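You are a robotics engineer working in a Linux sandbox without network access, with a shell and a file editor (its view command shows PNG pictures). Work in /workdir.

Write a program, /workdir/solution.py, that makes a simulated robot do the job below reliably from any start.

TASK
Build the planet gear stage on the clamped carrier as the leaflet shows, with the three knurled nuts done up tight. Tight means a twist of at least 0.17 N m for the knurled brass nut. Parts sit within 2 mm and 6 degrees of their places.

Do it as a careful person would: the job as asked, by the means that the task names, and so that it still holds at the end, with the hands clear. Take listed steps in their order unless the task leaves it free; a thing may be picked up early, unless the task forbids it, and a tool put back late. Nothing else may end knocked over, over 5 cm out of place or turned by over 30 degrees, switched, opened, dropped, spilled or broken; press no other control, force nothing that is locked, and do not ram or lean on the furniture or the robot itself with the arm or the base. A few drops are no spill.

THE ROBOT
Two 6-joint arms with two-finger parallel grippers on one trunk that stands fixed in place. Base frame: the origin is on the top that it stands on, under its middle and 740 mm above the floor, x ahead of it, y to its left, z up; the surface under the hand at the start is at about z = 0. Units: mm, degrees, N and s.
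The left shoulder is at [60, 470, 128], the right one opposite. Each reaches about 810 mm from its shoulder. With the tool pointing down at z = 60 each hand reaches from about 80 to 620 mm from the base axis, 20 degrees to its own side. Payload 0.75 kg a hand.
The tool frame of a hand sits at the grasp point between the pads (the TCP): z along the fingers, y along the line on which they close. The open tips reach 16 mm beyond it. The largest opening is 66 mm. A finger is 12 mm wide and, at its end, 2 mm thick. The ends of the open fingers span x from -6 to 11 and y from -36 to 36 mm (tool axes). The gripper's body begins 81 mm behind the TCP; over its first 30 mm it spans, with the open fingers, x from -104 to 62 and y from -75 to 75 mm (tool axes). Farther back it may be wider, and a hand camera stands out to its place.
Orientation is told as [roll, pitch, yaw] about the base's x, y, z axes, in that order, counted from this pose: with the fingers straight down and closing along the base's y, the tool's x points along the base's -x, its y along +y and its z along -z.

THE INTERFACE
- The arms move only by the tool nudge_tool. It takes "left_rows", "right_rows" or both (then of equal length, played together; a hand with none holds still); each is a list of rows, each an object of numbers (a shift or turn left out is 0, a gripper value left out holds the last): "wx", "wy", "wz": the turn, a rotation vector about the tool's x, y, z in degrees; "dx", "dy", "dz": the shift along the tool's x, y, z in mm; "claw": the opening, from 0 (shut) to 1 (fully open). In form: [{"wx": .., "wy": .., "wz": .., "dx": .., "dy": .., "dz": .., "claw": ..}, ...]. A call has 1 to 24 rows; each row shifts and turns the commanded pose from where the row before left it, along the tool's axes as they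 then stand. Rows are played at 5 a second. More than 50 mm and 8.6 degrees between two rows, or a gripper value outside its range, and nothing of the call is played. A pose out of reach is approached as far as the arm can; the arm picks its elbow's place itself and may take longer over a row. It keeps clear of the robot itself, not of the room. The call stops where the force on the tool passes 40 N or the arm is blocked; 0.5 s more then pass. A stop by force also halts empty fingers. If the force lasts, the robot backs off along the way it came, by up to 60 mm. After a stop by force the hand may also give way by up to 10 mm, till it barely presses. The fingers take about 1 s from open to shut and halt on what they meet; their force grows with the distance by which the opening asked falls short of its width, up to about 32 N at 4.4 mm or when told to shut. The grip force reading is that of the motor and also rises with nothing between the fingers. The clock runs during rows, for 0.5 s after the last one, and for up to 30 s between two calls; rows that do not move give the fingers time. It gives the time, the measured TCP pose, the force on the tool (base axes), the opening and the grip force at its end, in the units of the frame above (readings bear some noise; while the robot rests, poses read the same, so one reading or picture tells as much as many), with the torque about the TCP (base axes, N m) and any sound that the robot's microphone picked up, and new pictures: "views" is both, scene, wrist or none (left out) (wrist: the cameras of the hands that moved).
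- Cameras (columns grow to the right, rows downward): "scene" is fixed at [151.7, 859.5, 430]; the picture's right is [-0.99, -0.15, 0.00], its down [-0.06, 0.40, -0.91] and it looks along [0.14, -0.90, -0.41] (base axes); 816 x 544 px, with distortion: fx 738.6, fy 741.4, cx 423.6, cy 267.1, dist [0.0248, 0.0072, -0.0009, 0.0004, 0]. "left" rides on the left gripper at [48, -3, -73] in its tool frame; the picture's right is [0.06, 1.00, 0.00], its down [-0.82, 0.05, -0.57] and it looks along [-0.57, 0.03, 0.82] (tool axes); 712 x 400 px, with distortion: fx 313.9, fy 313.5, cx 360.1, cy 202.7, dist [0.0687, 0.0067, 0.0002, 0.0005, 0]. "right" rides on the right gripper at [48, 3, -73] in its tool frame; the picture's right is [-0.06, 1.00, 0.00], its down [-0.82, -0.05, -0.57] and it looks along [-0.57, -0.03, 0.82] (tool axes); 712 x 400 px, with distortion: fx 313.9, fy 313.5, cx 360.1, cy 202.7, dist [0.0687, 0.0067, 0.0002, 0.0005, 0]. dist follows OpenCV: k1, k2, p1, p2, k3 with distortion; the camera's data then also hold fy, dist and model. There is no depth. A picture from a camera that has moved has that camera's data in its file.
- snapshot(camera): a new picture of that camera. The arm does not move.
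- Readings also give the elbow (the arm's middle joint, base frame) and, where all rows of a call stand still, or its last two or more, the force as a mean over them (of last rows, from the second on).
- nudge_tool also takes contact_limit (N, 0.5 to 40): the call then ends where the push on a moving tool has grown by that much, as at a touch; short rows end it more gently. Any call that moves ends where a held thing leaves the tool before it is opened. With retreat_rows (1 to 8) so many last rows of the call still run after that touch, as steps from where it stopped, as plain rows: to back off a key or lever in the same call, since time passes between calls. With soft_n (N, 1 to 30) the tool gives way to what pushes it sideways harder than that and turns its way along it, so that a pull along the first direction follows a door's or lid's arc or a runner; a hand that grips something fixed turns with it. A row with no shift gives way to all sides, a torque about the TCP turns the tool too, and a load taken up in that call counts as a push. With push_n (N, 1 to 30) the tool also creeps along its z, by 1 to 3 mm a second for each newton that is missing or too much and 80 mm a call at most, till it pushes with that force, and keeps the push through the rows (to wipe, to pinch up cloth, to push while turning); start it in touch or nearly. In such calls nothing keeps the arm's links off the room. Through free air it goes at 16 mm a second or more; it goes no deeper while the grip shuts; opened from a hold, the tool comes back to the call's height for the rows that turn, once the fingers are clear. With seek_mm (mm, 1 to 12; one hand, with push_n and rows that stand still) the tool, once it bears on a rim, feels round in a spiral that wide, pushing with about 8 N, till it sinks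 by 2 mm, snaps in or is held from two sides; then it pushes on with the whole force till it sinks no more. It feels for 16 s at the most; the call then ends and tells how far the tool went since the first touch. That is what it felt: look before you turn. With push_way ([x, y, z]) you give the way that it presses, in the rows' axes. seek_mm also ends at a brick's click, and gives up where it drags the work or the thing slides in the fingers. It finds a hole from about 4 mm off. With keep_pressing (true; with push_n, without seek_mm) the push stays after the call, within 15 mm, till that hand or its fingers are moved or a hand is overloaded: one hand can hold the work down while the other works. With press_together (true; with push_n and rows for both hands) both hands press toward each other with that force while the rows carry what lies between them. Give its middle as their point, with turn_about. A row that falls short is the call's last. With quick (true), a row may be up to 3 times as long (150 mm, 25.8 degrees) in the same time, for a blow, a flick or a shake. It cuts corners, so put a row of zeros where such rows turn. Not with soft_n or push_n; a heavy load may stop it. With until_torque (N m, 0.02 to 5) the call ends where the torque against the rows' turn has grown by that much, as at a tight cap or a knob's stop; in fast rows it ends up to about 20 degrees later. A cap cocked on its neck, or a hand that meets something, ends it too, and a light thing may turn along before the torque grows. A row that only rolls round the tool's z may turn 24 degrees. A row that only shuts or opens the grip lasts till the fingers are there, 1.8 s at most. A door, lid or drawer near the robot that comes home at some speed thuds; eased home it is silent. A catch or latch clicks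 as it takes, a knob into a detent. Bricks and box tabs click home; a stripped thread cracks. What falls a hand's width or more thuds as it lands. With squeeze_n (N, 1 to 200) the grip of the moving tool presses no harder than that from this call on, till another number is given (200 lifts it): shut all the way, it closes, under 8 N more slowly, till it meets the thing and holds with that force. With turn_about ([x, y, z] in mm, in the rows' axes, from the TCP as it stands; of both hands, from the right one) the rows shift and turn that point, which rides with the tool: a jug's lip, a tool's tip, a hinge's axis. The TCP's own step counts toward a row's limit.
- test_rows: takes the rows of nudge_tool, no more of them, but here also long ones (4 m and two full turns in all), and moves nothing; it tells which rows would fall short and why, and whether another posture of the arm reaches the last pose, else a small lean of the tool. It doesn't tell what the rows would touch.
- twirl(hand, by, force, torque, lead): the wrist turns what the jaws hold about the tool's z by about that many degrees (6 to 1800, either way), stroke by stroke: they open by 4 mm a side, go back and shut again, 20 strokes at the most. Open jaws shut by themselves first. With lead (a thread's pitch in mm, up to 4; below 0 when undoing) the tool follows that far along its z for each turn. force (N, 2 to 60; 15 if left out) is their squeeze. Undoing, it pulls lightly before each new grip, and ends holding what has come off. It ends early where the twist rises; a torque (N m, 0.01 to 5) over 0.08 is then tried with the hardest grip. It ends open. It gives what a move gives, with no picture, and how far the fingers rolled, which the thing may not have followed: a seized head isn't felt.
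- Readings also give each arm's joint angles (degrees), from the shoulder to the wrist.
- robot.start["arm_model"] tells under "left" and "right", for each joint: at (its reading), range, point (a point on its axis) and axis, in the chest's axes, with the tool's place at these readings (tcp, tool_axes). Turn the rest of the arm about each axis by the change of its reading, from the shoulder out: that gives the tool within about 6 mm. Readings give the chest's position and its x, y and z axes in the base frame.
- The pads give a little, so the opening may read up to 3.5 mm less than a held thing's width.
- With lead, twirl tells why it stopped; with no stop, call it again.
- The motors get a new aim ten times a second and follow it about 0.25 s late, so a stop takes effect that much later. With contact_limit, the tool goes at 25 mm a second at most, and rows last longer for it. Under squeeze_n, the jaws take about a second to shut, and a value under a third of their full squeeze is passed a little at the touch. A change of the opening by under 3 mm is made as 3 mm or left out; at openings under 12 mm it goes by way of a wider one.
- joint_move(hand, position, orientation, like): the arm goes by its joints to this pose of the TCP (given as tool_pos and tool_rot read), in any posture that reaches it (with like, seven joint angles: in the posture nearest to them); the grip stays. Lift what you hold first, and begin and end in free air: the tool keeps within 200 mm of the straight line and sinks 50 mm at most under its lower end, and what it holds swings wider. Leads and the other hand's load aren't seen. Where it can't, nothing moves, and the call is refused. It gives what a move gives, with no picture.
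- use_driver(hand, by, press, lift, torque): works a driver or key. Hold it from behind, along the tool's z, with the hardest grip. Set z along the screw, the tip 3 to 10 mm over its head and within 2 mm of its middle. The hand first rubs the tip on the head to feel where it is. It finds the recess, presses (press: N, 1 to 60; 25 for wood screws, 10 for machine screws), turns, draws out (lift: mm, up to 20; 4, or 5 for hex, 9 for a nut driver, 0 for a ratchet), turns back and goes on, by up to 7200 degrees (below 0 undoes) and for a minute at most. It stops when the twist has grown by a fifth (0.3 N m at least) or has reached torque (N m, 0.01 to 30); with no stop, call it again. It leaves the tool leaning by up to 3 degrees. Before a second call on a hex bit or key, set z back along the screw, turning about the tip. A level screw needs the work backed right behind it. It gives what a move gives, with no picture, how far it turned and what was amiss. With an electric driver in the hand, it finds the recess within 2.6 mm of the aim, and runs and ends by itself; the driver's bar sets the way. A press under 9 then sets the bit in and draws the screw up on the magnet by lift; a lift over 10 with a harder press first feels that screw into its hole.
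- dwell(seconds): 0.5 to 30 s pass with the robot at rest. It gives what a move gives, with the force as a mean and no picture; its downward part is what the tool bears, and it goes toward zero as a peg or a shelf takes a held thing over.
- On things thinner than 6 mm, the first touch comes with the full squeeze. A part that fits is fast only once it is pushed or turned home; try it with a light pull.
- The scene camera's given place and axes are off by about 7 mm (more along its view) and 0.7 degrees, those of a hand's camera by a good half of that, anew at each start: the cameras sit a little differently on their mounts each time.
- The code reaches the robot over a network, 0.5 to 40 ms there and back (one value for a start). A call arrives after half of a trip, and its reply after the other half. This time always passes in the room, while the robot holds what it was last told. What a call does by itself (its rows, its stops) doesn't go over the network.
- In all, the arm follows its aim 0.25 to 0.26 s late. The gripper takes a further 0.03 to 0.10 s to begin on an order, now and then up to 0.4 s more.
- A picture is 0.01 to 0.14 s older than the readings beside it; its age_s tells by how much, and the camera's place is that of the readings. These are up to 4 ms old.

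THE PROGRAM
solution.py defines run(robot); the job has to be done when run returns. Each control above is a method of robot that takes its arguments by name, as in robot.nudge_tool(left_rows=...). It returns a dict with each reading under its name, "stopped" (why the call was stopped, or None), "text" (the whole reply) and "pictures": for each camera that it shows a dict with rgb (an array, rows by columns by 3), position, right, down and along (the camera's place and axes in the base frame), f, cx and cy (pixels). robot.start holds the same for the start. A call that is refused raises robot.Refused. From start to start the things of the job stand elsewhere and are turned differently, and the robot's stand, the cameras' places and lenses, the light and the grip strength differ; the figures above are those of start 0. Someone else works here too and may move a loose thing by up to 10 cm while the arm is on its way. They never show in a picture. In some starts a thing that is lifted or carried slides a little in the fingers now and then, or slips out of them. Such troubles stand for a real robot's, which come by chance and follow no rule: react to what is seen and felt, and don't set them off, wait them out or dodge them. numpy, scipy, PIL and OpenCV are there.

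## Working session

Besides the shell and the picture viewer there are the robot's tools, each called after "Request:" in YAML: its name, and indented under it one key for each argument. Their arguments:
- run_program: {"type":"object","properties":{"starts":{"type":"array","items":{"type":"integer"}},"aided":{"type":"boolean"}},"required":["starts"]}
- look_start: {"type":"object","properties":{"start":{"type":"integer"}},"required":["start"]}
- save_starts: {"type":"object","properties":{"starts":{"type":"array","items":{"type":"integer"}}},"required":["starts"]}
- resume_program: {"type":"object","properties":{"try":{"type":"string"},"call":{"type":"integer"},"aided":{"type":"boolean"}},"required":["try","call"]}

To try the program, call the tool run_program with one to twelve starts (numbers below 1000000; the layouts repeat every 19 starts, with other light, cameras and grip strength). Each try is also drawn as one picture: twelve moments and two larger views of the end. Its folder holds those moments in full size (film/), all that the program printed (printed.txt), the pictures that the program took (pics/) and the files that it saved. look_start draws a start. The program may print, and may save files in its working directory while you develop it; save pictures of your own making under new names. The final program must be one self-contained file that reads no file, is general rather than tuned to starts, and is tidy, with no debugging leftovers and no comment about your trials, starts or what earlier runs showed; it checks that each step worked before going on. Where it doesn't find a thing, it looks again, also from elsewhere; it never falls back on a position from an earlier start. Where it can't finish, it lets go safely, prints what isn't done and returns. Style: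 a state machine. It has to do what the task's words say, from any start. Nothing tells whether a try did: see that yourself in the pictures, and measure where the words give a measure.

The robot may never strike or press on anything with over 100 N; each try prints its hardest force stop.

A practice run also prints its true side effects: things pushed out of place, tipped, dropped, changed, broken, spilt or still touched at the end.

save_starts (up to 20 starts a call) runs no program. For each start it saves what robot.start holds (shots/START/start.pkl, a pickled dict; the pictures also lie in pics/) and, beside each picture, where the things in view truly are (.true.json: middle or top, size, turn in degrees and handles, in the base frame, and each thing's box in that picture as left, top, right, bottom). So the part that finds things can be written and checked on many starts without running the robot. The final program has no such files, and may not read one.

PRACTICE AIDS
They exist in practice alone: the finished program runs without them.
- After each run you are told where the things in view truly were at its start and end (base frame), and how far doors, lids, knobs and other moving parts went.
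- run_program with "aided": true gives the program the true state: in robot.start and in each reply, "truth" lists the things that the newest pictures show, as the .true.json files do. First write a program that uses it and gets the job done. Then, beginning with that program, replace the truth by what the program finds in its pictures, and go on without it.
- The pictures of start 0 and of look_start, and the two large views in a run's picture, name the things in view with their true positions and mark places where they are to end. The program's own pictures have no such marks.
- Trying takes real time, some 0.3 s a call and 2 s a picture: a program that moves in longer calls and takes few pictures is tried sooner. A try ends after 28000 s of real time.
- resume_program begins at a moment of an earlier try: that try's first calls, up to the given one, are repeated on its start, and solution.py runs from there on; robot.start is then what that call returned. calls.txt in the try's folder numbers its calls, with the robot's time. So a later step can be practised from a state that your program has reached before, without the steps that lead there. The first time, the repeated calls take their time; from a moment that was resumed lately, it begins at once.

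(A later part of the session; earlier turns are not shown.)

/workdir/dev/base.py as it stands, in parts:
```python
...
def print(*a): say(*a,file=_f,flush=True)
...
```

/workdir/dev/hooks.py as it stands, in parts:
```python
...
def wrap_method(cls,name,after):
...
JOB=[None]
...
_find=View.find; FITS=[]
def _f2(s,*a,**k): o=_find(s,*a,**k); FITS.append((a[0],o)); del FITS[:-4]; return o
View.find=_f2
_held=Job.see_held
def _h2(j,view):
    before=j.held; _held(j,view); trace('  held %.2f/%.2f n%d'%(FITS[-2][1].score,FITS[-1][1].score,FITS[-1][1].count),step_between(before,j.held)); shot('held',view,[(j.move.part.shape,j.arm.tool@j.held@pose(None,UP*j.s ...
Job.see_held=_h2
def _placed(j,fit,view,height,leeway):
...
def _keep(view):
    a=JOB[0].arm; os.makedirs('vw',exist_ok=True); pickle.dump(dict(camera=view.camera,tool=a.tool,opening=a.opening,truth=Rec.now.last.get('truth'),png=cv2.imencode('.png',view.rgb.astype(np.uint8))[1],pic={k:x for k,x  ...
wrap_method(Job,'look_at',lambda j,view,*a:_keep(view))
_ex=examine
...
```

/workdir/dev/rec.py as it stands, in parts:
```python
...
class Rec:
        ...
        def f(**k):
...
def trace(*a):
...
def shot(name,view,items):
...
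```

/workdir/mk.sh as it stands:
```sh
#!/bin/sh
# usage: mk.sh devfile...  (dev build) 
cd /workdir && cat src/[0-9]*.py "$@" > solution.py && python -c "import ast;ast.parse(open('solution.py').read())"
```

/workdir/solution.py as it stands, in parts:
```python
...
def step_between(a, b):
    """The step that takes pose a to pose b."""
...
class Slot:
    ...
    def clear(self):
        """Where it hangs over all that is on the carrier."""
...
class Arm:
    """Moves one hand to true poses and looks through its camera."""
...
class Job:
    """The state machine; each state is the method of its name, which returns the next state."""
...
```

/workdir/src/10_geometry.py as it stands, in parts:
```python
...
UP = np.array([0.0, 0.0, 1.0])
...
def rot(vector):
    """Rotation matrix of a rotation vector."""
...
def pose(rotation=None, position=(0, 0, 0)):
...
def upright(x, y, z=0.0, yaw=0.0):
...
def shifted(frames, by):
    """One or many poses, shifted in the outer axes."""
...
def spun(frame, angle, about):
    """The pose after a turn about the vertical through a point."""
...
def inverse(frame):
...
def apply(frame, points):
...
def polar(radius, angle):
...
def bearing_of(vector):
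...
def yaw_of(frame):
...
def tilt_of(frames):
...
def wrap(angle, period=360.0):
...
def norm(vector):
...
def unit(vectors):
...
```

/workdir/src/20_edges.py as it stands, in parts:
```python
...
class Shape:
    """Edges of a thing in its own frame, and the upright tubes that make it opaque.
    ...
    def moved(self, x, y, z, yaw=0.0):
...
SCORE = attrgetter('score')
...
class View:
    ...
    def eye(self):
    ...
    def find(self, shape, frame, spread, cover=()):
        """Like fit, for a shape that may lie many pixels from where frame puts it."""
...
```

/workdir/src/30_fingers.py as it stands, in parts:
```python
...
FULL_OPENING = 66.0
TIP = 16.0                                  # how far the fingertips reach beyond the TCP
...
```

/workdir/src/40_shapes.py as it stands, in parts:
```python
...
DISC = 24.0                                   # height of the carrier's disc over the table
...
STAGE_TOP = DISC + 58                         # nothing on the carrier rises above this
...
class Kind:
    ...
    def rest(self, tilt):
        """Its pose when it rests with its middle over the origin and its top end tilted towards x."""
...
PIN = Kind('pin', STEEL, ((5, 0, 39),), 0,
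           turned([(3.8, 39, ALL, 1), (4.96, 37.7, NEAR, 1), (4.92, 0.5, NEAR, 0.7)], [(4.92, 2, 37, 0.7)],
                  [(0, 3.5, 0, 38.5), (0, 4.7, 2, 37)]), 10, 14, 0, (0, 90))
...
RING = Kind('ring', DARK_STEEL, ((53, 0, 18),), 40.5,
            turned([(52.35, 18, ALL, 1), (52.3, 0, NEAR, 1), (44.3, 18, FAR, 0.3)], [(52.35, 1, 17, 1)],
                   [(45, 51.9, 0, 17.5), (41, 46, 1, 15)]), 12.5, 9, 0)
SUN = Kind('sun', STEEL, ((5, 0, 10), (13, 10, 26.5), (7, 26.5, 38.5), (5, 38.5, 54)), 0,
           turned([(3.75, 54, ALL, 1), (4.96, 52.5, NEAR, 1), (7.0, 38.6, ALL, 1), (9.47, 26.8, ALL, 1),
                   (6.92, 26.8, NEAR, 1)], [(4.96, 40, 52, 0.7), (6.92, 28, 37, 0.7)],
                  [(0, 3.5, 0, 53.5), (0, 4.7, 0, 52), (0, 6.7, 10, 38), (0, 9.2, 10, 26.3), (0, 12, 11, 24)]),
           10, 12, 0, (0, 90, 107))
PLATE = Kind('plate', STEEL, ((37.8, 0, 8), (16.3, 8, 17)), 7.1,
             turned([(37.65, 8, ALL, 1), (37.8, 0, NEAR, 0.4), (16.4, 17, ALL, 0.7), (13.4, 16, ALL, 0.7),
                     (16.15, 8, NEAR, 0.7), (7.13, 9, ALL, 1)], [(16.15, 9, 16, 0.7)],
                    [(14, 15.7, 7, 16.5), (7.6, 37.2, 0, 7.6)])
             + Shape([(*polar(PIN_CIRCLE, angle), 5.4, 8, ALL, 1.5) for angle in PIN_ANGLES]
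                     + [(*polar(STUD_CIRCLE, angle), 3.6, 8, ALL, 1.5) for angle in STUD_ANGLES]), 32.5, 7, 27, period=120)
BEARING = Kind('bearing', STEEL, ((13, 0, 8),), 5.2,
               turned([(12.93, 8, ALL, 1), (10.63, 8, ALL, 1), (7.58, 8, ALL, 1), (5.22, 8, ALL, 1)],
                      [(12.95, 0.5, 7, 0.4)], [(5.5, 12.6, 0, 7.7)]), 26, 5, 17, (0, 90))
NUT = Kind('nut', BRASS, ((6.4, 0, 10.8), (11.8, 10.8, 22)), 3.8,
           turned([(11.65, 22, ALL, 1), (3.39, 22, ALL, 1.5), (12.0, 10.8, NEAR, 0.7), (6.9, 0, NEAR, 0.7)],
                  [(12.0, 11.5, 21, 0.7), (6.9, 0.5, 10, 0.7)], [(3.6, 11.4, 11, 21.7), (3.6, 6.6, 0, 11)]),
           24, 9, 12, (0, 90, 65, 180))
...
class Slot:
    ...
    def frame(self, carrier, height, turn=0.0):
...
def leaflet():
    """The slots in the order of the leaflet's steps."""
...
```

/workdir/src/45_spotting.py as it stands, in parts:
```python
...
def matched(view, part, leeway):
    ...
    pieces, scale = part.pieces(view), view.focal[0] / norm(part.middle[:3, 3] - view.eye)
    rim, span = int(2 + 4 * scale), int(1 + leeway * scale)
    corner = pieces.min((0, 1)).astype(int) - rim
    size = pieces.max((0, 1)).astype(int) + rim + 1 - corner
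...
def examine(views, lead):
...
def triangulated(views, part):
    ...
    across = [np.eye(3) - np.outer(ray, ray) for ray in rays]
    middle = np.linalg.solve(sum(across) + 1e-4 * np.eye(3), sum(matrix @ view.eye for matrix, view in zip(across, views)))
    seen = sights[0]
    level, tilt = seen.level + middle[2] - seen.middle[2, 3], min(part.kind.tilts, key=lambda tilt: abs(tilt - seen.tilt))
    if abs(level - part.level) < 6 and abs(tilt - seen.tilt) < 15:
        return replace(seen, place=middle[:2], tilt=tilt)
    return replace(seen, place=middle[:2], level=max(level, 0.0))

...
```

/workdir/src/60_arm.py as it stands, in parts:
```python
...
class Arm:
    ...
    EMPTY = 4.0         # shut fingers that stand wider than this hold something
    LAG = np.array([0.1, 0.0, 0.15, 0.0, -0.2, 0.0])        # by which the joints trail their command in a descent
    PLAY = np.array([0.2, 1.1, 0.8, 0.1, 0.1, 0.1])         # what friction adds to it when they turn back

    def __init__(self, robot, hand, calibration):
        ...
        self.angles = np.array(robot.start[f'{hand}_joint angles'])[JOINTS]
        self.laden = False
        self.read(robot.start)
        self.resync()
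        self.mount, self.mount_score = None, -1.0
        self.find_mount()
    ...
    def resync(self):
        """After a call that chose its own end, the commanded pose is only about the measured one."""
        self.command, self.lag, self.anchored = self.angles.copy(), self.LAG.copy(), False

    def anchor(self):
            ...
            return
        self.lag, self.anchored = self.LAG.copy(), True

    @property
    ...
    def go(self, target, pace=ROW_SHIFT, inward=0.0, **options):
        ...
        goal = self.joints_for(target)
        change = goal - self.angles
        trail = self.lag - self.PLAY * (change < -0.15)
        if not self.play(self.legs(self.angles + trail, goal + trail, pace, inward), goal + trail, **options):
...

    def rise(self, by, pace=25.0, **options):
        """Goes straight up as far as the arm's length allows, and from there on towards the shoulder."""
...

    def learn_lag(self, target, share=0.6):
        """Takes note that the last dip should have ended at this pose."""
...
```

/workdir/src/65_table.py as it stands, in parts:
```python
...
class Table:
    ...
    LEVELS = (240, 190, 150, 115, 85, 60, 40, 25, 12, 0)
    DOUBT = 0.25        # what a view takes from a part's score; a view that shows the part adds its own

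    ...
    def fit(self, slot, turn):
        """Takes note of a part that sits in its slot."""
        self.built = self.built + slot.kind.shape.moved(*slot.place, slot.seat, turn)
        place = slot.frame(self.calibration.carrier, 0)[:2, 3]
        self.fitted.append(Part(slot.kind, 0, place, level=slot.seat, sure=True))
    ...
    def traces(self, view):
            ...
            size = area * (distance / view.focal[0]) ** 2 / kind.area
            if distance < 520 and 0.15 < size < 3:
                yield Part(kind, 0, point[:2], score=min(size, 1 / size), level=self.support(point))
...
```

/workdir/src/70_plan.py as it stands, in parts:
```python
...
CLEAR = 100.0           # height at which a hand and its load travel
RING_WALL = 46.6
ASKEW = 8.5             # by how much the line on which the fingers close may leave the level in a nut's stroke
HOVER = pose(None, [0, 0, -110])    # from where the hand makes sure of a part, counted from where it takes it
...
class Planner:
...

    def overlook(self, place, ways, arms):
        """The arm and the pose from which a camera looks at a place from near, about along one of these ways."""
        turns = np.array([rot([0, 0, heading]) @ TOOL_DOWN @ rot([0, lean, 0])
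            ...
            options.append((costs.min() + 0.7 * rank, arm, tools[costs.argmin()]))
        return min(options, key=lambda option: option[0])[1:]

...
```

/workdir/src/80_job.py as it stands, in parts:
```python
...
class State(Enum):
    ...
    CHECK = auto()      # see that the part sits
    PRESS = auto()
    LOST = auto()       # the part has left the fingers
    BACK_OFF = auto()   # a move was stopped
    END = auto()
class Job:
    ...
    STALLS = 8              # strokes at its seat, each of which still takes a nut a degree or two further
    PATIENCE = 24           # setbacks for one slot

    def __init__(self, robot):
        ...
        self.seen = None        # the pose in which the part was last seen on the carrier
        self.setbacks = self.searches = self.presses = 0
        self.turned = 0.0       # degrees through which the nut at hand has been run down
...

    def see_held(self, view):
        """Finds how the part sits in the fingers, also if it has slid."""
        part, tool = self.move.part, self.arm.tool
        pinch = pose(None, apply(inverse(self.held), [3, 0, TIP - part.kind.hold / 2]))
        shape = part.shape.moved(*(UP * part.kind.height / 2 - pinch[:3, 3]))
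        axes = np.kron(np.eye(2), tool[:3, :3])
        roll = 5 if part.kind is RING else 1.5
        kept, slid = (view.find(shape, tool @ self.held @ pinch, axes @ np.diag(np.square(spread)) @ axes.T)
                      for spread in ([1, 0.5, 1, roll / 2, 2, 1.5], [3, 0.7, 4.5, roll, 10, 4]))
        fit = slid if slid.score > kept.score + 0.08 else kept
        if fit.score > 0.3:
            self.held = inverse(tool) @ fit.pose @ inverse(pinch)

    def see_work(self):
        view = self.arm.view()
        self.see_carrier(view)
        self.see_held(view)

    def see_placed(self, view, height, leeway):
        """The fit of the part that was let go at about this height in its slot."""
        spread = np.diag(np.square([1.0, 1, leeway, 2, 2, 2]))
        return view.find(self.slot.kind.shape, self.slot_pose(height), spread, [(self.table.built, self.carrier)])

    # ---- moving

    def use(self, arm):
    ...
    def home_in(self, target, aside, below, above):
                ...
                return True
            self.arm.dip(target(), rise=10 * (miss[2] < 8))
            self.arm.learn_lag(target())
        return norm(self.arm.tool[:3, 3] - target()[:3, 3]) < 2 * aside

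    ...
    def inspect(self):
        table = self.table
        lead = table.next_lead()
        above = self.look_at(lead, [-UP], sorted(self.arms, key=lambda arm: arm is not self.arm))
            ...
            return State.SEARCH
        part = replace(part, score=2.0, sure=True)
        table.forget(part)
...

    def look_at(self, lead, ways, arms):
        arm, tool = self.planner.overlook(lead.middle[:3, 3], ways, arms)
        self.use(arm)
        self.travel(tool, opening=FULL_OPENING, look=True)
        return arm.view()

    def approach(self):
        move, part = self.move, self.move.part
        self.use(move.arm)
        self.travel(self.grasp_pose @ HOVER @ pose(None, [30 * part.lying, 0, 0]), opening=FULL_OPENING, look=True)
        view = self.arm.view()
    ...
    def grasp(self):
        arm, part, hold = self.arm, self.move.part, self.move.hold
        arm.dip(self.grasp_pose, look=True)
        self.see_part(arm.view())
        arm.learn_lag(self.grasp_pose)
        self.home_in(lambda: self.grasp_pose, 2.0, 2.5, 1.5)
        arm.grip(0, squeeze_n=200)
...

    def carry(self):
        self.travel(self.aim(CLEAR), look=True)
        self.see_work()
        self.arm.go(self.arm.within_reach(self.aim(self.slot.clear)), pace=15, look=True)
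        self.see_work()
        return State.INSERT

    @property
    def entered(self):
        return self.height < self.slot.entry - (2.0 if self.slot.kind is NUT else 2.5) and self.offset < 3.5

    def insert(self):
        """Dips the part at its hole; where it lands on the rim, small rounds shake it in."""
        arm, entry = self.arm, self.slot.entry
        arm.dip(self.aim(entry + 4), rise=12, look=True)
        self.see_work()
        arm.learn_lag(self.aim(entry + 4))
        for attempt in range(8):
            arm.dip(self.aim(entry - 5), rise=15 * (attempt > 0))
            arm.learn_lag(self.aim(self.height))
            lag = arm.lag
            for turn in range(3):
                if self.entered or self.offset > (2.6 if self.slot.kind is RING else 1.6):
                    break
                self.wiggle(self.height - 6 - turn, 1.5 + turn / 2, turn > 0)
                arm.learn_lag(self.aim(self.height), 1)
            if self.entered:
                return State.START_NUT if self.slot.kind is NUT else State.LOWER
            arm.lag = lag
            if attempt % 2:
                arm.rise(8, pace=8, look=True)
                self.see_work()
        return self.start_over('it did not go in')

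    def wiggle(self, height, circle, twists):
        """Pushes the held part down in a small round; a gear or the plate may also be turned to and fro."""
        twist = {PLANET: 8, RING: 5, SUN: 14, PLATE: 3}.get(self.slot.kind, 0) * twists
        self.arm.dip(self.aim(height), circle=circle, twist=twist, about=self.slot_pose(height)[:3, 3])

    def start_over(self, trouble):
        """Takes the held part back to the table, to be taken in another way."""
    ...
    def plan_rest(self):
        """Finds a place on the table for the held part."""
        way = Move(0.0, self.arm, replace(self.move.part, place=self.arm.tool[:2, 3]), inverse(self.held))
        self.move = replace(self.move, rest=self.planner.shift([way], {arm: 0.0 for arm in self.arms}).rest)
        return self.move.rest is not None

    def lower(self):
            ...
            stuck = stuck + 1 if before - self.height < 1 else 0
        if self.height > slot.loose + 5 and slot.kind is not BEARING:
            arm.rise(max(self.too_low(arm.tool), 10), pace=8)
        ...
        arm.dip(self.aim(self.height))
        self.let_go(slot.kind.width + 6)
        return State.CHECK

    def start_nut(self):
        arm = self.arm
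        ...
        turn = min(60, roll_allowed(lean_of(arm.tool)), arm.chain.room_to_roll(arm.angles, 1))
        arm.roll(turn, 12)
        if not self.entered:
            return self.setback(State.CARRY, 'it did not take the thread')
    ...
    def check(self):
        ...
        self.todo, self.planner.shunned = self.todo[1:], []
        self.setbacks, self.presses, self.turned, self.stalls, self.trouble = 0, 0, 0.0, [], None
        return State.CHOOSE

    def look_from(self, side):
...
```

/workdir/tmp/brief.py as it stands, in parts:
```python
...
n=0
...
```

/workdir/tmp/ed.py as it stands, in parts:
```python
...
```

```bash
cd /workdir; python tmp/brief.py 023_start142 190 220 'RING|dip|STOP'
```

```text
193 dip r [-0.2 -0.9 -4.3] h -0.3 off 1.6 tilt 0.7 F [2.7 3.9 2.4]
194 dip [-0.5 -0.1 1.3] h -3.7 off 0.7 tilt 0.3 F [1.4 1.2 2.8]
195 dip [-0.4 0.1 -1.1] h -11.8 off 0.4 tilt 0.1 F [-0.9 -0.6 1.1]
196 dip [-0.4 0.2 0.4] h -15.6 off 0.4 tilt 0.0 F [1.4 2.4 2.9]
197 dip [-0.4 0.1 -0.2] h -15.8 off 0.4 tilt 0.0 F [0.9 2.4 2.7]
198 dip [-0.5 0.1 -0.3] h -16.1 off 0.4 tilt 0.0 F [2.1 2.3 2.1]
198 RING [-1.1 -1.5] 0.29 159 [([321, -48], 151.0), ([322, -1], 29.0), ([361, -25], 82.0), ([333, -27], -144.0), ([335, -25], 110.0)]
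199 dip t [-0.4 -0.3 -0.8] h -16.6 off 0.6 tilt 0.3 F [-6.1 -9.8 -0.8]
199 RING [-1.7 -2. ] 0.50 160 [([322, -48], 148.0), ([322, -2], 26.0), ([361, -24], 79.0), ([334, -27], -144.0), ([335, -25], 118.0)]
200 dip t [-0.2 -0.6 -1.7] h -17.4 off 0.6 tilt 0.4 F [-6.8 -9.6 -2. ]
200 RING [-1. -2.4] 0.47 160 [([322, -48], 130.0), ([322, -2], 8.0), ([362, -24], 62.0), ([334, -27], -149.0), ([335, -25], 141.0)]
201 dip t [-0.2 -0.8 -2.1] h -17.8 off 0.6 tilt 0.2 F [-5.4 -10.2 -3.3]
201 RING [-1. -2.3] 0.48 162 [([322, -49], 117.0), ([322, -3], -5.0), ([362, -24], 49.0), ([334, -27], -154.0), ([335, -25], 157.0)]
203 dip t [0.9 -1.1 -2.4] h -18.2 off 1.2 tilt 0.2 F [-5.7 -8.1 -3.7]
203 RING [-0.6 -2.2] 0.40 161 [([322, -48], 90.0), ([322, -3], -32.0), ([362, -24], 23.0), ([335, -27], -163.0), ([335, -26], -169.0)]
205 RING [-0.9 -2.2] 0.61 157 [([322, -48], 91.0), ([322, -2], -32.0), ([362, -24], 24.0), ([335, -27], -163.0), ([335, -25], -173.0)]
```

```bash
cd /workdir/tmp; cat > push.py <<'E'
from ck import *
slot=[s for s in leaflet() if s.kind is RING][0]
for run in ('021_start134','021_start135','021_start136','021_start141','022_start137','022_start138','022_start142'):
    j=ck(run,10000); P=j.planner
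    holds=np.array([shifted(grasp(RING,0,tw,lean),(0,0,0)) for tw in (0,180) for lean in LEANS])
    holds=shifted(holds,(0,52.35+16-RING_WALL,3))
    C=np.array([P.at_carrier(a,slot,holds,slot.seat,j.table.relief()).min(0) for a in j.arms]).min(0)
    print(run,j.carrier[:2,3].round(),C[::2].round(1))
E
python push.py
```

```text
021_start134 [140. -26.] [ 2.2  3.1  8.3  inf  inf  inf 11.6  3.2  2.   1.1  0.5  0.1  0.1  0.1  0.1  0.3  0.7  1.5]
021_start135 [233. -24.] [0.1 0.4 0.7 1.8 4.8 1.3 0.7 0.3 0.3 0.1 0.2 0.1 0.1 0.1 0.1 0.1 0.1 0.2]
021_start136 [ 338. -127.] [0.1 0.1 0.1 0.1 0.1 0.2 0.1 0.3 0.1 0.1 0.2 0.1 0.1 0.1 0.1 0.2 0.3 0.3]
021_start141 [387.  20.] [0.1 0.2 0.3 0.1 0.2 0.1 0.1 0.3 0.2 0.1 0.2 0.9 1.6 3.1 1.7 0.8 0.1 0.2]
022_start137 [340. -24.] [0.1 0.2 0.1 0.1 0.1 0.1 0.1 0.2 0.2 0.1 0.2 0.1 0.1 0.3 1.2 0.9 0.1 0.2]
022_start138 [287.  27.] [0.1 0.3 0.2 0.1 0.3 0.3 0.1 0.1 0.1 0.1 0.2 0.1 0.1 0.1 0.1 0.1 0.1 0.2]
022_start142 [340. -23.] [0.1 0.2 0.1 0.1 0.1 0.1 0.1 0.2 0.2 0.1 0.2 0.1 0.1 0.4 1.3 0.7 0.1 0.2]
```

```bash
cd /workdir/tmp; cat > trail4.py <<'E'
import pickle,sys,numpy as np
np.set_printoptions(precision=2,suppress=True,linewidth=200)
O=pickle.load(open('trail.pkl','rb'))
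U=np.array([ 0.14,-0.33,-0.12,0.05,-0.2,-0.07]); PLAY=np.array([0.2, 1.1, 0.8, 0.1, 0.1, 0.1])
for name,back in (('INSERT',1),('INSERT',2),('GRASP',1),('GRASP',2)):
    E=[O[i-back] for i,e in enumerate(O) if e['tag'] and e['tag'][:2]==(name,0)]
    X=np.array([e['rates'][:3]@(U-PLAY*(e['da']<-.15)-(e['q']-e['a'])) for e in E]); print(name,back,len(E),'z',np.percentile(X[:,2],[0,2,10,25,50,75,90,98]),'xy',np.percentile(np.hypot(X[:,0],X[:,1]),[50,75,90,99]))
    for j in (1,2):
        for s in (1,-1):
            t=[(e['q']-e['a'])[j] for e in E if s*e['da'][j]>.5]
            if len(t)>3: print('   j',j,s,len(t),np.percentile(t,[5,25,50,75,95]))
E
python trail4.py
```

```text
INSERT 1 155 z [-23.89 -20.18 -15.82 -10.17  -2.25  -0.24   0.72   2.17] xy [1.4  1.95 2.79 5.26]
   j 1 1 71 [-0.92 -0.59 -0.34 -0.16  0.03]
   j 1 -1 13 [-2.98 -2.83 -2.43 -2.21 -1.55]
   j 2 1 154 [-1.23 -0.47 -0.08  0.33  0.93]
INSERT 2 155 z [-9.94 -8.74 -5.43 -3.19 -1.02 -0.02  0.69  4.69] xy [1.84 2.46 3.   4.76]
   j 1 1 125 [-0.99 -0.6  -0.35 -0.07  0.38]
   j 1 -1 29 [-2.7  -2.   -1.8  -1.39  0.05]
   j 2 1 29 [-1.66 -0.75 -0.39 -0.02  1.04]
   j 2 -1 126 [-2.89 -1.67 -1.11 -0.64  0.3 ]
GRASP 1 200 z [-5.18 -2.82 -1.57 -0.35  0.8   1.89  2.59  3.47] xy [1.74 2.53 3.26 4.25]
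   j 1 1 189 [-0.64 -0.4  -0.18  0.03  0.39]
   j 1 -1 7 [-1.83 -1.71 -1.44 -1.3  -1.22]
   j 2 1 193 [-0.8  -0.36 -0.11  0.13  0.4 ]
   j 2 -1 7 [-1.1  -0.92 -0.62 -0.38  0.3 ]
GRASP 2 200 z [-6.79 -4.32 -2.58 -1.03  0.51  1.79  3.19  6.53] xy [1.93 2.65 3.62 5.92]
   j 1 1 100 [-0.71 -0.39 -0.2  -0.    0.39]
   j 1 -1 98 [-1.77 -1.41 -1.11 -0.74  0.01]
   j 2 1 116 [-1.29 -0.68 -0.21 -0.    0.34]
   j 2 -1 84 [-1.96 -1.39 -0.98 -0.68 -0.22]
```

```bash
cd /workdir/tmp; cat > trail5.py <<'E'
import pickle,sys,numpy as np
np.set_printoptions(precision=2,suppress=True,linewidth=200)
O=[e for e in pickle.load(open('trail.pkl','rb')) if not e['tag'] and e['rows']>2 and e['dq'] is not None]
for j in (0,1,2,4):
  for s in (1,-1):
    for lo,hi in ((0.5,4),(4,20),(20,200)):
        E=[e for e in O if lo<s*e['da'][j]<hi]
        if len(E)<10: continue
        t=np.array([(e['q']-e['a'])[j] for e in E]); A=np.array([[1,e['load'][max(j,1)]] for e in E]); c=np.linalg.lstsq(A,t,rcond=None)[0]
        print(j,s,lo,len(E),'pct',np.percentile(t,[5,25,50,75,95]),'load',np.percentile(A[:,1],[5,95]),'fit',c,'res %.2f'%(t-A@c).std())
E=[e for e in O if e['da'][2]<-4]
t=np.array([(e['q']-e['a'])[2] for e in E]); a=np.array([e['a'][2] for e in E])
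for lo in range(20,140,15):
    m=(a>lo)&(a<lo+15)
    if m.sum()>3: print(lo,m.sum(),np.percentile(t[m],[5,25,50,75,95]))
E
python trail5.py
```

```text
0 1 0.5 152 pct [-0.21  0.04  0.15  0.28  0.53] load [1.29 7.81] fit [0.02 0.02] res 0.24
0 1 4 258 pct [-0.1   0.05  0.18  0.32  0.57] load [1.38 7.87] fit [ 0.26 -0.01] res 0.22
0 1 20 267 pct [-0.23 -0.01  0.13  0.26  0.44] load [-0.25  7.72] fit [0.11 0.  ] res 0.21
0 -1 0.5 123 pct [-0.39 -0.21 -0.12 -0.03  0.3 ] load [1.78 7.89] fit [ 0.05 -0.03] res 0.20
0 -1 4 241 pct [-0.52 -0.24 -0.13  0.    0.31] load [1.32 7.76] fit [-0.28  0.03] res 0.25
0 -1 20 294 pct [-0.63 -0.3  -0.14  0.03  0.32] load [1.23 6.41] fit [-0.23  0.03] res 0.28
1 1 0.5 232 pct [-1.   -0.53 -0.22 -0.01  0.47] load [1.44 8.01] fit [ 0.18 -0.07] res 0.52
1 1 4 399 pct [-0.65 -0.38 -0.18  0.03  0.41] load [2.1  7.81] fit [ 0.11 -0.05] res 0.36
1 1 20 330 pct [-0.86 -0.44 -0.2   0.04  0.5 ] load [3.75 7.91] fit [-0.02 -0.03] res 0.43
1 -1 0.5 296 pct [-2.5  -2.1  -1.79 -1.38  0.03] load [1.37 7.96] fit [-0.16 -0.23] res 0.70
1 -1 4 406 pct [-2.16 -1.69 -1.33 -0.76  0.  ] load [0.98 7.23] fit [-0.32 -0.21] res 0.54
1 -1 20 361 pct [-1.69 -1.17 -0.68 -0.34  0.12] load [-0.25  5.66] fit [-0.2  -0.22] res 0.44
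2 1 0.5 243 pct [-1.47 -0.78 -0.36 -0.05  0.6 ] load [2.55 3.11] fit [-0.36 -0.02] res 0.70
2 1 4 482 pct [-1.37 -0.63 -0.17  0.12  0.68] load [2.35 3.11] fit [ 0.44 -0.25] res 0.69
2 1 20 402 pct [-1.25 -0.67 -0.24 -0.01  0.4 ] load [2.81 3.04] fit [ 0.82 -0.4 ] res 0.51
2 -1 0.5 151 pct [-2.17 -1.47 -1.04 -0.72  0.06] load [2.41 3.13] fit [-0.72 -0.14] res 1.05
2 -1 4 592 pct [-2.09 -1.28 -0.96 -0.65  0.07] load [2.71 3.14] fit [-2.33  0.47] res 0.69
2 -1 20 359 pct [-2.76 -1.68 -1.14 -0.73  0.01] load [2.83 3.16] fit [-1.05 -0.06] res 0.86
4 1 0.5 217 pct [-0.43  0.05  0.25  0.49  1.05] load [-0.11  0.16] fit [ 0.31 -0.08] res 0.58
4 1 4 678 pct [-0.41  0.03  0.3   0.58  1.18] load [-0.19  0.14] fit [ 0.3  -1.38] res 0.48
4 1 20 225 pct [-0.4   0.01  0.28  0.58  1.2 ] load [-0.13  0.09] fit [0.34 0.34] res 0.50
4 -1 0.5 280 pct [-0.64 -0.14  0.05  0.28  0.83] load [-0.11  0.11] fit [ 0.07 -0.62] res 0.46
4 -1 4 635 pct [-0.73 -0.36 -0.13  0.1   0.6 ] load [-0.13  0.16] fit [-0.11 -1.13] res 0.39
4 -1 20 161 pct [-0.69 -0.44 -0.16  0.08  0.49] load [-0.06  0.17] fit [-0.11 -0.77] res 0.37
20 68 [-4.04 -2.34 -1.44 -0.3   1.95]
35 214 [-2.58 -1.54 -0.86 -0.45  0.43]
50 194 [-2.34 -1.65 -1.14 -0.78 -0.2 ]
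65 150 [-1.78 -1.25 -0.99 -0.72 -0.11]
80 103 [-1.76 -1.22 -0.97 -0.71 -0.31]
95 109 [-1.68 -1.2  -0.99 -0.78 -0.56]
110 61 [-1.73 -1.25 -0.98 -0.78 -0.61]
125 43 [-1.79 -1.27 -0.97 -0.77 -0.48]
```

```bash
cd /workdir; cat > tmp/hs.py <<'E'
import glob,re,sys,numpy as np,collections
D=collections.defaultdict(list)
for d in sorted(glob.glob('runs/*')):
    if not int(sys.argv[1])<=int(d[5:8])<=int(sys.argv[2]) or d[5:8] in('019','020'): continue
    try: L=open(d+'/out.txt').read().split('\n')
    except: continue
    kind=st=None
    for l in L:
        m=re.search(r'PLAN (\w+) (\w+)',l)
        if m: kind=m[1]
        m=re.search(r'STATE (\w+)',l)
        if m: st=m[1]
        m=re.search(r'held (\S+)/(\S+) n',l)
        if m and st in sys.argv[3].split(','): D[kind].append(max(float(m[1]),float(m[2])))
for k,v in D.items(): print(k,len(v),np.percentile(v,[0,2,10,50,90]).round(2))
E
python tmp/hs.py 15 22 CARRY,INSERT
```

```text
plate 42 [0.41 0.42 0.44 0.5  0.55]
nut 88 [0.51 0.55 0.56 0.62 0.66]
pin 100 [0.36 0.57 0.63 0.75 0.84]
bush 84 [0.53 0.54 0.57 0.65 0.71]
planet 84 [0.49 0.5  0.56 0.67 0.78]
ring 36 [0.59 0.6  0.67 0.75 0.8 ]
sun 32 [0.51 0.52 0.57 0.63 0.78]
bearing 30 [0.51 0.52 0.53 0.64 0.68]
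```

```bash
cd /workdir; cat > tmp/e2.py <<'E'
from ed import *
# ---- arm
sub(A,"""    LAG = np.array([0.1, 0.0, 0.15, 0.0, -0.2, 0.0])        # by which the joints trail their command in a descent
    PLAY = np.array([0.2, 1.1, 0.8, 0.1, 0.1, 0.1])         # what friction adds to it when they turn back
""","""    LAG = np.array([0.14, -0.3, -0.1, 0.05, -0.2, -0.05])   # by which the joints trail their command in a descent
    PLAY = np.array([0.27, 0.35, 0.85, 0.1, 0.0, 0.1])      # what friction adds to it when they turn back
    LOAD_PLAY = np.array([0, 0.18, 0, 0, 0, 0])             # and how that grows with each N m that they bear
""")
sub(A,"""        self.laden = False
        self.read(robot.start)
""","""        self.laden = False
        self.usual_lag = self.LAG
        self.read(robot.start)
""")
sub(A,"self.command, self.lag, self.anchored = self.angles.copy(), self.LAG.copy(), False","self.command, self.lag, self.anchored = self.angles, self.usual_lag, False")
sub(A,"        self.lag, self.anchored = self.LAG.copy(), True\n","        self.anchored = True\n")
between(A,"        change = goal - self.angles\n","    def rise(","""        play = self.PLAY + self.LOAD_PLAY * self.chain.load(goal)
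        self.lag, trail = self.usual_lag, self.usual_lag - play * (goal - self.angles < -0.15)
        if not self.play(self.legs(self.angles + trail, goal + trail, pace, inward), goal + trail, **options):
            raise Blocked(f'the {self.hand} arm was stopped on its way')

""")
sub(A,"    def learn_lag(self, target, share=0.6):","""    def probe(self, target, **options):
        \"\"\"Dips to a pose in free air, and learns from where the tool comes to rest.\"\"\"
        self.dip(target, rise=11, **options)
        self.usual_lag = self.usual_lag + 0.3 * np.clip(self.command - self.angles - self.usual_lag, -1, 1)
        self.learn_lag(target)

    def learn_lag(self, target, share=0.6):""")
# ---- shapes
sub(SH,"[(45, 51.9, 0, 17.5), (41, 46, 1, 15)]","[(45, 51.5, 0, 17.2), (41, 46, 1, 15)]")
# ---- table
sub(T,"""        self.built = self.built + slot.kind.shape.moved(*slot.place, slot.seat, turn)
""","""        shape = slot.kind.shape.moved(*slot.place, slot.seat, turn)
        self.built = self.built + (Shape(tubes=shape.tubes) if slot.kind is RING else shape)
""")
sub(T,'''"""Takes note of a part that sits in its slot."""''','''"""Takes note of a part that sits in its slot; the ring has too much play to serve as a landmark."""''')
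sub(T,"            if distance < 520 and 0.15 < size < 3:","            if distance < 520 and 0.15 < size < 3 and norm(point[:2] - self.calibration.carrier[:2, 3]) < self.RANGE:")
sub(T,"    DOUBT = 0.25 ","    RANGE = 600         # from the carrier, within which a stray part is looked for\n    DOUBT = 0.25 ")
# ---- spotting
sub(S,"""    rim, span = int(2 + 4 * scale), int(1 + leeway * scale)
""","""    if np.ptp(pieces, axis=(0, 1)).max() > max(view.free.shape) or scale > 8:
        return replace(part, score=0.0)
    rim, span = int(2 + 4 * scale), int(1 + leeway * scale)
""")
sub(S,"""    middle = np.linalg.solve(sum(across) + 1e-4 * np.eye(3), sum(matrix @ view.eye for matrix, view in zip(across, views)))
    seen = sights[0]
""","""    seen = sights[0]
    pulls = [matrix @ (view.eye - seen.middle[:3, 3]) for matrix, view in zip(across, views)]
    middle = seen.middle[:3, 3] + np.linalg.solve(sum(across) + 0.003 * np.eye(3), sum(pulls))
""")
sub(S,"level=max(level, 0.0))","level=float(np.clip(level, 0, STAGE_TOP)))")
# ---- planner
sub(P,"    def overlook(self, place, ways, arms):","""    def push(self, astray, active):
        \"\"\"The best way to hold the hand beside the ring, on the side to which this has strayed.\"\"\"
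        slot = next(slot for slot in leaflet() if slot.kind is RING)
        holds = np.array([grasp(RING, 0, twist, lean) for twist in (0, 180) for lean in LEANS])
        holds, turns = shifted(holds, (0, BESIDE_RING - RING_WALL, 2)), headings(0)
        amiss = wrap(yaw_of(self.table.calibration.carrier) + turns + 90 - bearing_of(astray))
        moves = []
        for arm in self.arms:
            costs = self.at_carrier(arm, slot, holds, slot.seat, self.table.relief()) + (amiss / 14) ** 2 + 0.5 * (arm is not active)
            hold, turn = np.unravel_index(costs.argmin(), costs.shape)
            moves.append(Move(costs.min(), arm, hold=slot.frame(np.eye(4), slot.seat, turns[turn]) @ holds[hold]))
        return min(moves, key=lambda move: move.cost)

    def overlook(self, place, ways, arms):""")
sub(P,"RING_WALL = 46.6\n","RING_WALL = 46.6        # the radius at which the ring is taken\nBESIDE_RING = 71.0      # and that at which the half-shut hand stands clear of it\n")
sub(P,"        return min(options, key=lambda option: option[0])[1:]","""        cost, arm, tool = min(options, key=lambda option: option[0])
        return (arm, tool) if np.isfinite(cost) else (None, None)""")
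sub(P,'about along one of these ways."""','about along one of these ways, if any can."""')
# ---- job
sub(J,"    PRESS = auto()\n","    PRESS = auto()\n    CENTRE = auto()     # push the ring to the middle of its play\n")
sub(J,"self.setbacks = self.searches = self.presses = 0","self.astray = None      # how far the ring was last seen from the carrier's middle\n        self.setbacks = self.searches = self.presses = self.pushes = 0")
between(J,"    def see_held(self, view):","    def see_work(self):",'''    def see_held(self, view):
        """Finds how the part sits in the fingers, also if it has slid or swung; tells whether it was seen."""
        def fitted(swing, spread):
            start = spun(self.held, 0, 0) if False else pose(rot([0, swing, 0]) @ held[:3, :3], held[:3, 3])
            return view.find(shape, tool @ start, axes @ np.diag(np.square(spread)) @ axes.T)

        part, tool = self.move.part, self.arm.tool
        pinch = pose(None, apply(inverse(self.held), [3, 0, TIP - part.kind.hold / 2]))
        shape, held = part.shape.moved(*(UP * part.kind.height / 2 - pinch[:3, 3])), self.held @ pinch
        axes, roll = np.kron(np.eye(2), tool[:3, :3]), 5 if part.kind is RING else 1.5
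        fit = fitted(0, [1, 0.5, 1, roll / 2, 2, 1.5])
        for swings, gain in (([0], 0.08), ([-50, -30, -15, 15, 30, 50], 0.12)):
            slid = max((fitted(swing, [3, 0.7, 4.5, roll, 10, 4]) for swing in swings), key=SCORE)
            fit = slid if slid.score > fit.score + gain else fit
            if fit.score > 0.55:
                break
        if fit.score > 0.3:
            self.held = inverse(tool) @ fit.pose @ inverse(pinch)
        return fit.score > 0.3

'''.replace("spun(self.held, 0, 0) if False else ",""))
sub(J,"    # ---- moving\n",'''    def see_ring(self, view):
        """Finds where the fitted ring lies in the play that its teeth leave it."""
        home = self.carrier @ upright(0, 0, DISC)
        fit = view.find(RING.shape, home, np.diag(np.square([2, 2, 0.25, 0.2, 0.2, 1])), [(self.table.built, self.carrier)])
        self.astray = (fit.pose - home)[:2, 3] * (fit.score > 0.35)

    # ---- moving
''')
sub(J,"""            self.arm.dip(target(), rise=10 * (miss[2] < 8))
            self.arm.learn_lag(target())
""","""            self.arm.probe(target())
""")
sub(J,"""        arm.dip(self.grasp_pose, look=True)
        self.see_part(arm.view())
        arm.learn_lag(self.grasp_pose)
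""","""        arm.probe(self.grasp_pose, look=True)
        self.see_part(arm.view())
""")
between(J,"    def carry(self):","    def wiggle(",'''    def carry(self):
        if self.swung > self.SWUNG:
            return self.start_over('it turned in the fingers')
        self.travel(self.aim(CLEAR), look=True)
        self.see_work()
        self.arm.go(self.arm.within_reach(self.aim(self.slot.clear)), pace=15, look=True)
        self.see_work()
        return State.INSERT

    @property
    def swung(self):
        """By how many degrees the part has tipped in the fingers since they took it."""
        return tilt_of(self.move.hold @ self.held)

    @property
    def entered(self):
        deep = self.height < self.slot.entry - (2.0 if self.slot.kind is NUT else 2.5)
        return deep and self.offset < 3.5 and tilt_of(self.arm.tool @ self.held) < 5

    def truly_entered(self):
        """A part that is pushed on a rim may give way in the fingers, so that the hand sinks without it."""
        return self.see_held(self.arm.view()) and self.entered

    def insert(self):
        """Dips the part at its hole; where it lands on the rim, small rounds shake it in, or it is lifted for another dip."""
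        arm, kind, entry, lined_up = self.arm, self.slot.kind, self.slot.entry, False
        for attempt in range(8):
            for _ in range(3 * (attempt % 2 == 0)):
                if self.swung > self.SWUNG:
                    return self.start_over('it turned in the fingers')
                arm.probe(self.aim(entry + 7), look=True)
                self.see_work()
                lined_up = self.height > entry + 1 and self.offset < 2 and tilt_of(arm.tool @ self.held) < 2
                if lined_up:
                    break
            arm.dip(self.aim(entry - 5), rise=15 * (attempt % 2 or not lined_up), look=True)
            arm.learn_lag(self.aim(self.height))
            lag = arm.lag
            for turn in range(3 * (kind not in (PIN, BEARING))):
                if self.entered or self.offset > (2.6 if kind is RING else 1.6):
                    break
                self.wiggle(self.height - 6 - turn, 1.5 + turn / 2, turn > 0)
                arm.learn_lag(self.aim(self.height), 1)
            if self.truly_entered():
                return State.START_NUT if kind is NUT else State.LOWER
            arm.lag = lag
        return self.start_over('it did not go in')

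''')
sub(J,"    PATIENCE = 24 ","    SWUNG = 15              # degrees by which a part may tip in the fingers before it is set down and taken anew\n    PATIENCE = 24 ")
between(J,"        if self.height > slot.loose + 5 and slot.kind is not BEARING:","        self.let_go(slot.kind.width + 6)\n        return State.CHECK\n\n    def start_nut","""        arm.dip(self.aim(self.height), look=True)
        if not self.truly_entered() or self.height > slot.loose + 5 and slot.kind is not BEARING:
            arm.rise(max(self.too_low(arm.tool), 10), pace=8)
            return self.setback(State.CARRY, 'it jammed on its way down')
""")
sub(J,"""        arm.roll(turn, 12)
        if not self.entered:""","""        arm.roll(turn, 12)
        if self.height > self.slot.entry - 2 or self.offset > 3.5:""")
sub(J,"""        self.setbacks, self.presses, self.turned, self.stalls, self.trouble = 0, 0, 0.0, [], None
        return State.CHOOSE
""","""        self.setbacks, self.presses, self.pushes, self.turned, self.stalls, self.trouble = 0, 0, 0, 0.0, [], None
        if slot.kind not in (RING, SUN, PLATE, BEARING):
            return State.CHOOSE
        self.see_ring(view)
        return State.CENTRE

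    def centre(self):
        \"\"\"Opens the hand beside the ring step by step, till the back of a finger has pushed it to the middle.\"\"\"
        self.pushes += 1
        if norm(self.astray) < 1.2 or self.pushes > 3:
            return State.CHOOSE
        move = self.planner.push(self.astray, self.arm)
        if not np.isfinite(move.cost):
            return State.CHOOSE
        arm, outward = move.arm, unit((self.carrier[:3, :3] @ move.hold[:3, 3])[:2])
        self.use(arm)
        self.travel(shifted(self.carrier @ move.hold, 25 * UP), opening=14, look=True)
        self.see_carrier(arm.view())
        self.home_in(lambda: self.carrier @ move.hold, 1.5, 2, 2)
        for opening in range(18, 40, 3):
            arm.grip(opening + 0.1 * (opening - 18), look=True)
            view = arm.view()
            self.see_carrier(view)
            self.see_ring(view)
            if self.astray @ outward < 0.75:
                break
        arm.grip(14)
        arm.rise(50, pace=15)
        return State.CENTRE
""".replace("for opening in range(18, 40, 3):","for opening in np.arange(18, 40, 3.2):").replace("opening + 0.1 * (opening - 18)","opening"))
between(J,"    def look_at(self, lead, ways, arms):","    def approach(self):",'''    def look_at(self, lead, ways, arms):
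        """A view of a lead from near, or None if no arm can get there."""
        arm, tool = self.planner.overlook(lead.middle[:3, 3], ways, arms)
        if arm is None:
            return None
        self.use(arm)
        self.travel(tool, opening=FULL_OPENING, look=True)
        return arm.view()

''')
between(J,"        table = self.table\n        lead = table.next_lead()","        part = replace(part, score=2.0, sure=True)",'''        table, beside = self.table, None
        lead = table.next_lead()
        above = self.look_at(lead, [-UP], sorted(self.arms, key=lambda arm: arm is not self.arm))
        if above:
            table.take_in(above)
            lead = table.next_lead(lead)
            heading = aligned(above, replace(lead, tilt=90), 15).heading
            beside = self.look_at(lead, [np.r_[polar(1, heading + turn), -1] for turn in (-90, 90)], [self.arm]) or above
        part = beside and examine([table.blank_known(view, lead.kind) for view in (above, beside)], lead)
        if not part or part.score < (0.45 if lead.sure else 0.58):
            table.blanks.append(lead.place)
            return State.SEARCH
''')
sub(J,"""        way = Move(0.0, self.arm, replace(self.move.part, place=self.arm.tool[:2, 3]), inverse(self.held))
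        self.move = replace(self.move, rest=self.planner.shift([way], {arm: 0.0 for arm in self.arms}).rest)
        return self.move.rest is not None
""","""        for hold in (inverse(self.held), self.move.hold):
            way = Move(0.0, self.arm, replace(self.move.part, place=self.arm.tool[:2, 3]), hold)
            self.move = replace(self.move, rest=self.planner.shift([way], {arm: 0.0 for arm in self.arms}).rest)
            if self.move.rest:
                self.held = inverse(hold)
                break
        return self.move.rest is not None
""")
E
(cd tmp; python e2.py); sed -n 60,82p src/10_geometry.py; grep -n "self.move.hold\|move.hold" src/80_job.py
```

```text
    """The points as each of many poses carries them."""
    return points @ np.swapaxes(frames[..., :3, :3], -1, -2) + frames[..., None, :3, 3]


def polar(radius, angle):
    return radius * np.array([np.cos(np.radians(angle)), np.sin(np.radians(angle))])


def bearing_of(vector):
    return np.degrees(np.arctan2(vector[1], vector[0]))


def yaw_of(frame):
    return bearing_of(frame[:2, 0])


def tilt_of(frames):
    return np.degrees(np.arccos(np.clip(frames[..., 2, 2], -1, 1)))


def lean_of(tools):
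    return 180 - tilt_of(tools)

88:        return self.standing(self.move.part) @ self.move.hold
312:        self.arm.go(shifted(self.grasp_pose, over * UP), pace=25, opening=part.opening(move.hold), look=True)
334:        arm, part, hold = self.arm, self.move.part, self.move.hold
385:        return tilt_of(self.move.hold @ self.held)
434:        for hold in (inverse(self.held), self.move.hold):
478:        return self.slot_pose(self.seen_height) @ self.move.hold
579:        arm, outward = move.arm, unit((self.carrier[:3, :3] @ move.hold[:3, 3])[:2])
581:        self.travel(shifted(self.carrier @ move.hold, 25 * UP), opening=14, look=True)
583:        self.home_in(lambda: self.carrier @ move.hold, 1.5, 2, 2)
604:        top = self.slot_pose(self.seen_height + kind.hold) @ self.move.hold
```

```bash
cd /workdir; cat > dev/stress.py <<'E'
import random
_dipf=Arm.dip; STRESS={}
def _sdip(a,target,rise=0.0,circle=0.0,twist=0.0,**k):
    j=JOB[0]
    if j.state is State.INSERT and not circle and not STRESS.get(len(j.todo)) and (target@j.held)[2,3]-j.calibration.table<j.slot.entry-3:
        STRESS[len(j.todo)]=1; d=np.r_[polar(random.uniform(2.5,4),random.uniform(0,360)),-random.uniform(0,7)]; trace('  STRESS',d)
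        lag=a.lag; _dipf(a,shifted(target,d),rise,circle,twist,**k); return
    _dipf(a,target,rise,circle,twist,**k)
Arm.dip=_sdip
Job.reach_nut=lambda j:State.END
E
python - <<'E'
s=open('/workdir/dev/hooks.py').read()
s=s.replace("""before=j.held; _held(j,view); trace('  held %.2f/%.2f n%d'%(FITS[-2][1].score,FITS[-1][1].score,FITS[-1][1].count),step_between(before,j.held));""","""before=j.held; FITS.clear(); ok=_held(j,view); trace('  held %.2f/%.2f n%d'%(FITS[0][1].score,max(f[1].score for f in FITS[1:]),FITS[-1][1].count),step_between(before,j.held),'h %.1f sw %.0f'%(j.height-j.slot.entry,j.swung));""")
s=s.replace("UP*j.slot.kind.height/2))])\nJob.see_held","UP*j.slot.kind.height/2))]); return ok\nJob.see_held").replace("del FITS[:-4]","del FITS[:-9]")
s=s.replace("wrap_method(Job,'look_at',lambda j,view,*a:_keep(view))","wrap_method(Job,'look_at',lambda j,view,*a:view and _keep(view))")
s+='''
def _ring(j,o,view):
    T=Rec.now.last.get('truth') or []; r=[t['centre'][:2] for t in T if t['name']=='toothed ring gear']; p=[t['centre'][:2] for t in T if t['name']=='planet pin' and t['centre'][2]>28]
    trace('  RING',j.astray,'%.2f n%d'%(FITS[-1][1].score,FITS[-1][1].count),np.subtract(r[0],np.mean(p,0)) if r and len(p)==3 else ''); shot('ring',view,[(RING.shape,FITS[-1][1].pose,[(j.table.built,j.carrier)])])
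wrap_method(Job,'see_ring',_ring)
'''
open('/workdir/dev/hooks.py','w').write(s)
E
./mk.sh dev/rec.py dev/hooks.py dev/stress.py; python -m pyflakes solution.py 2>/dev/null | head
```

```text
(no output)
```

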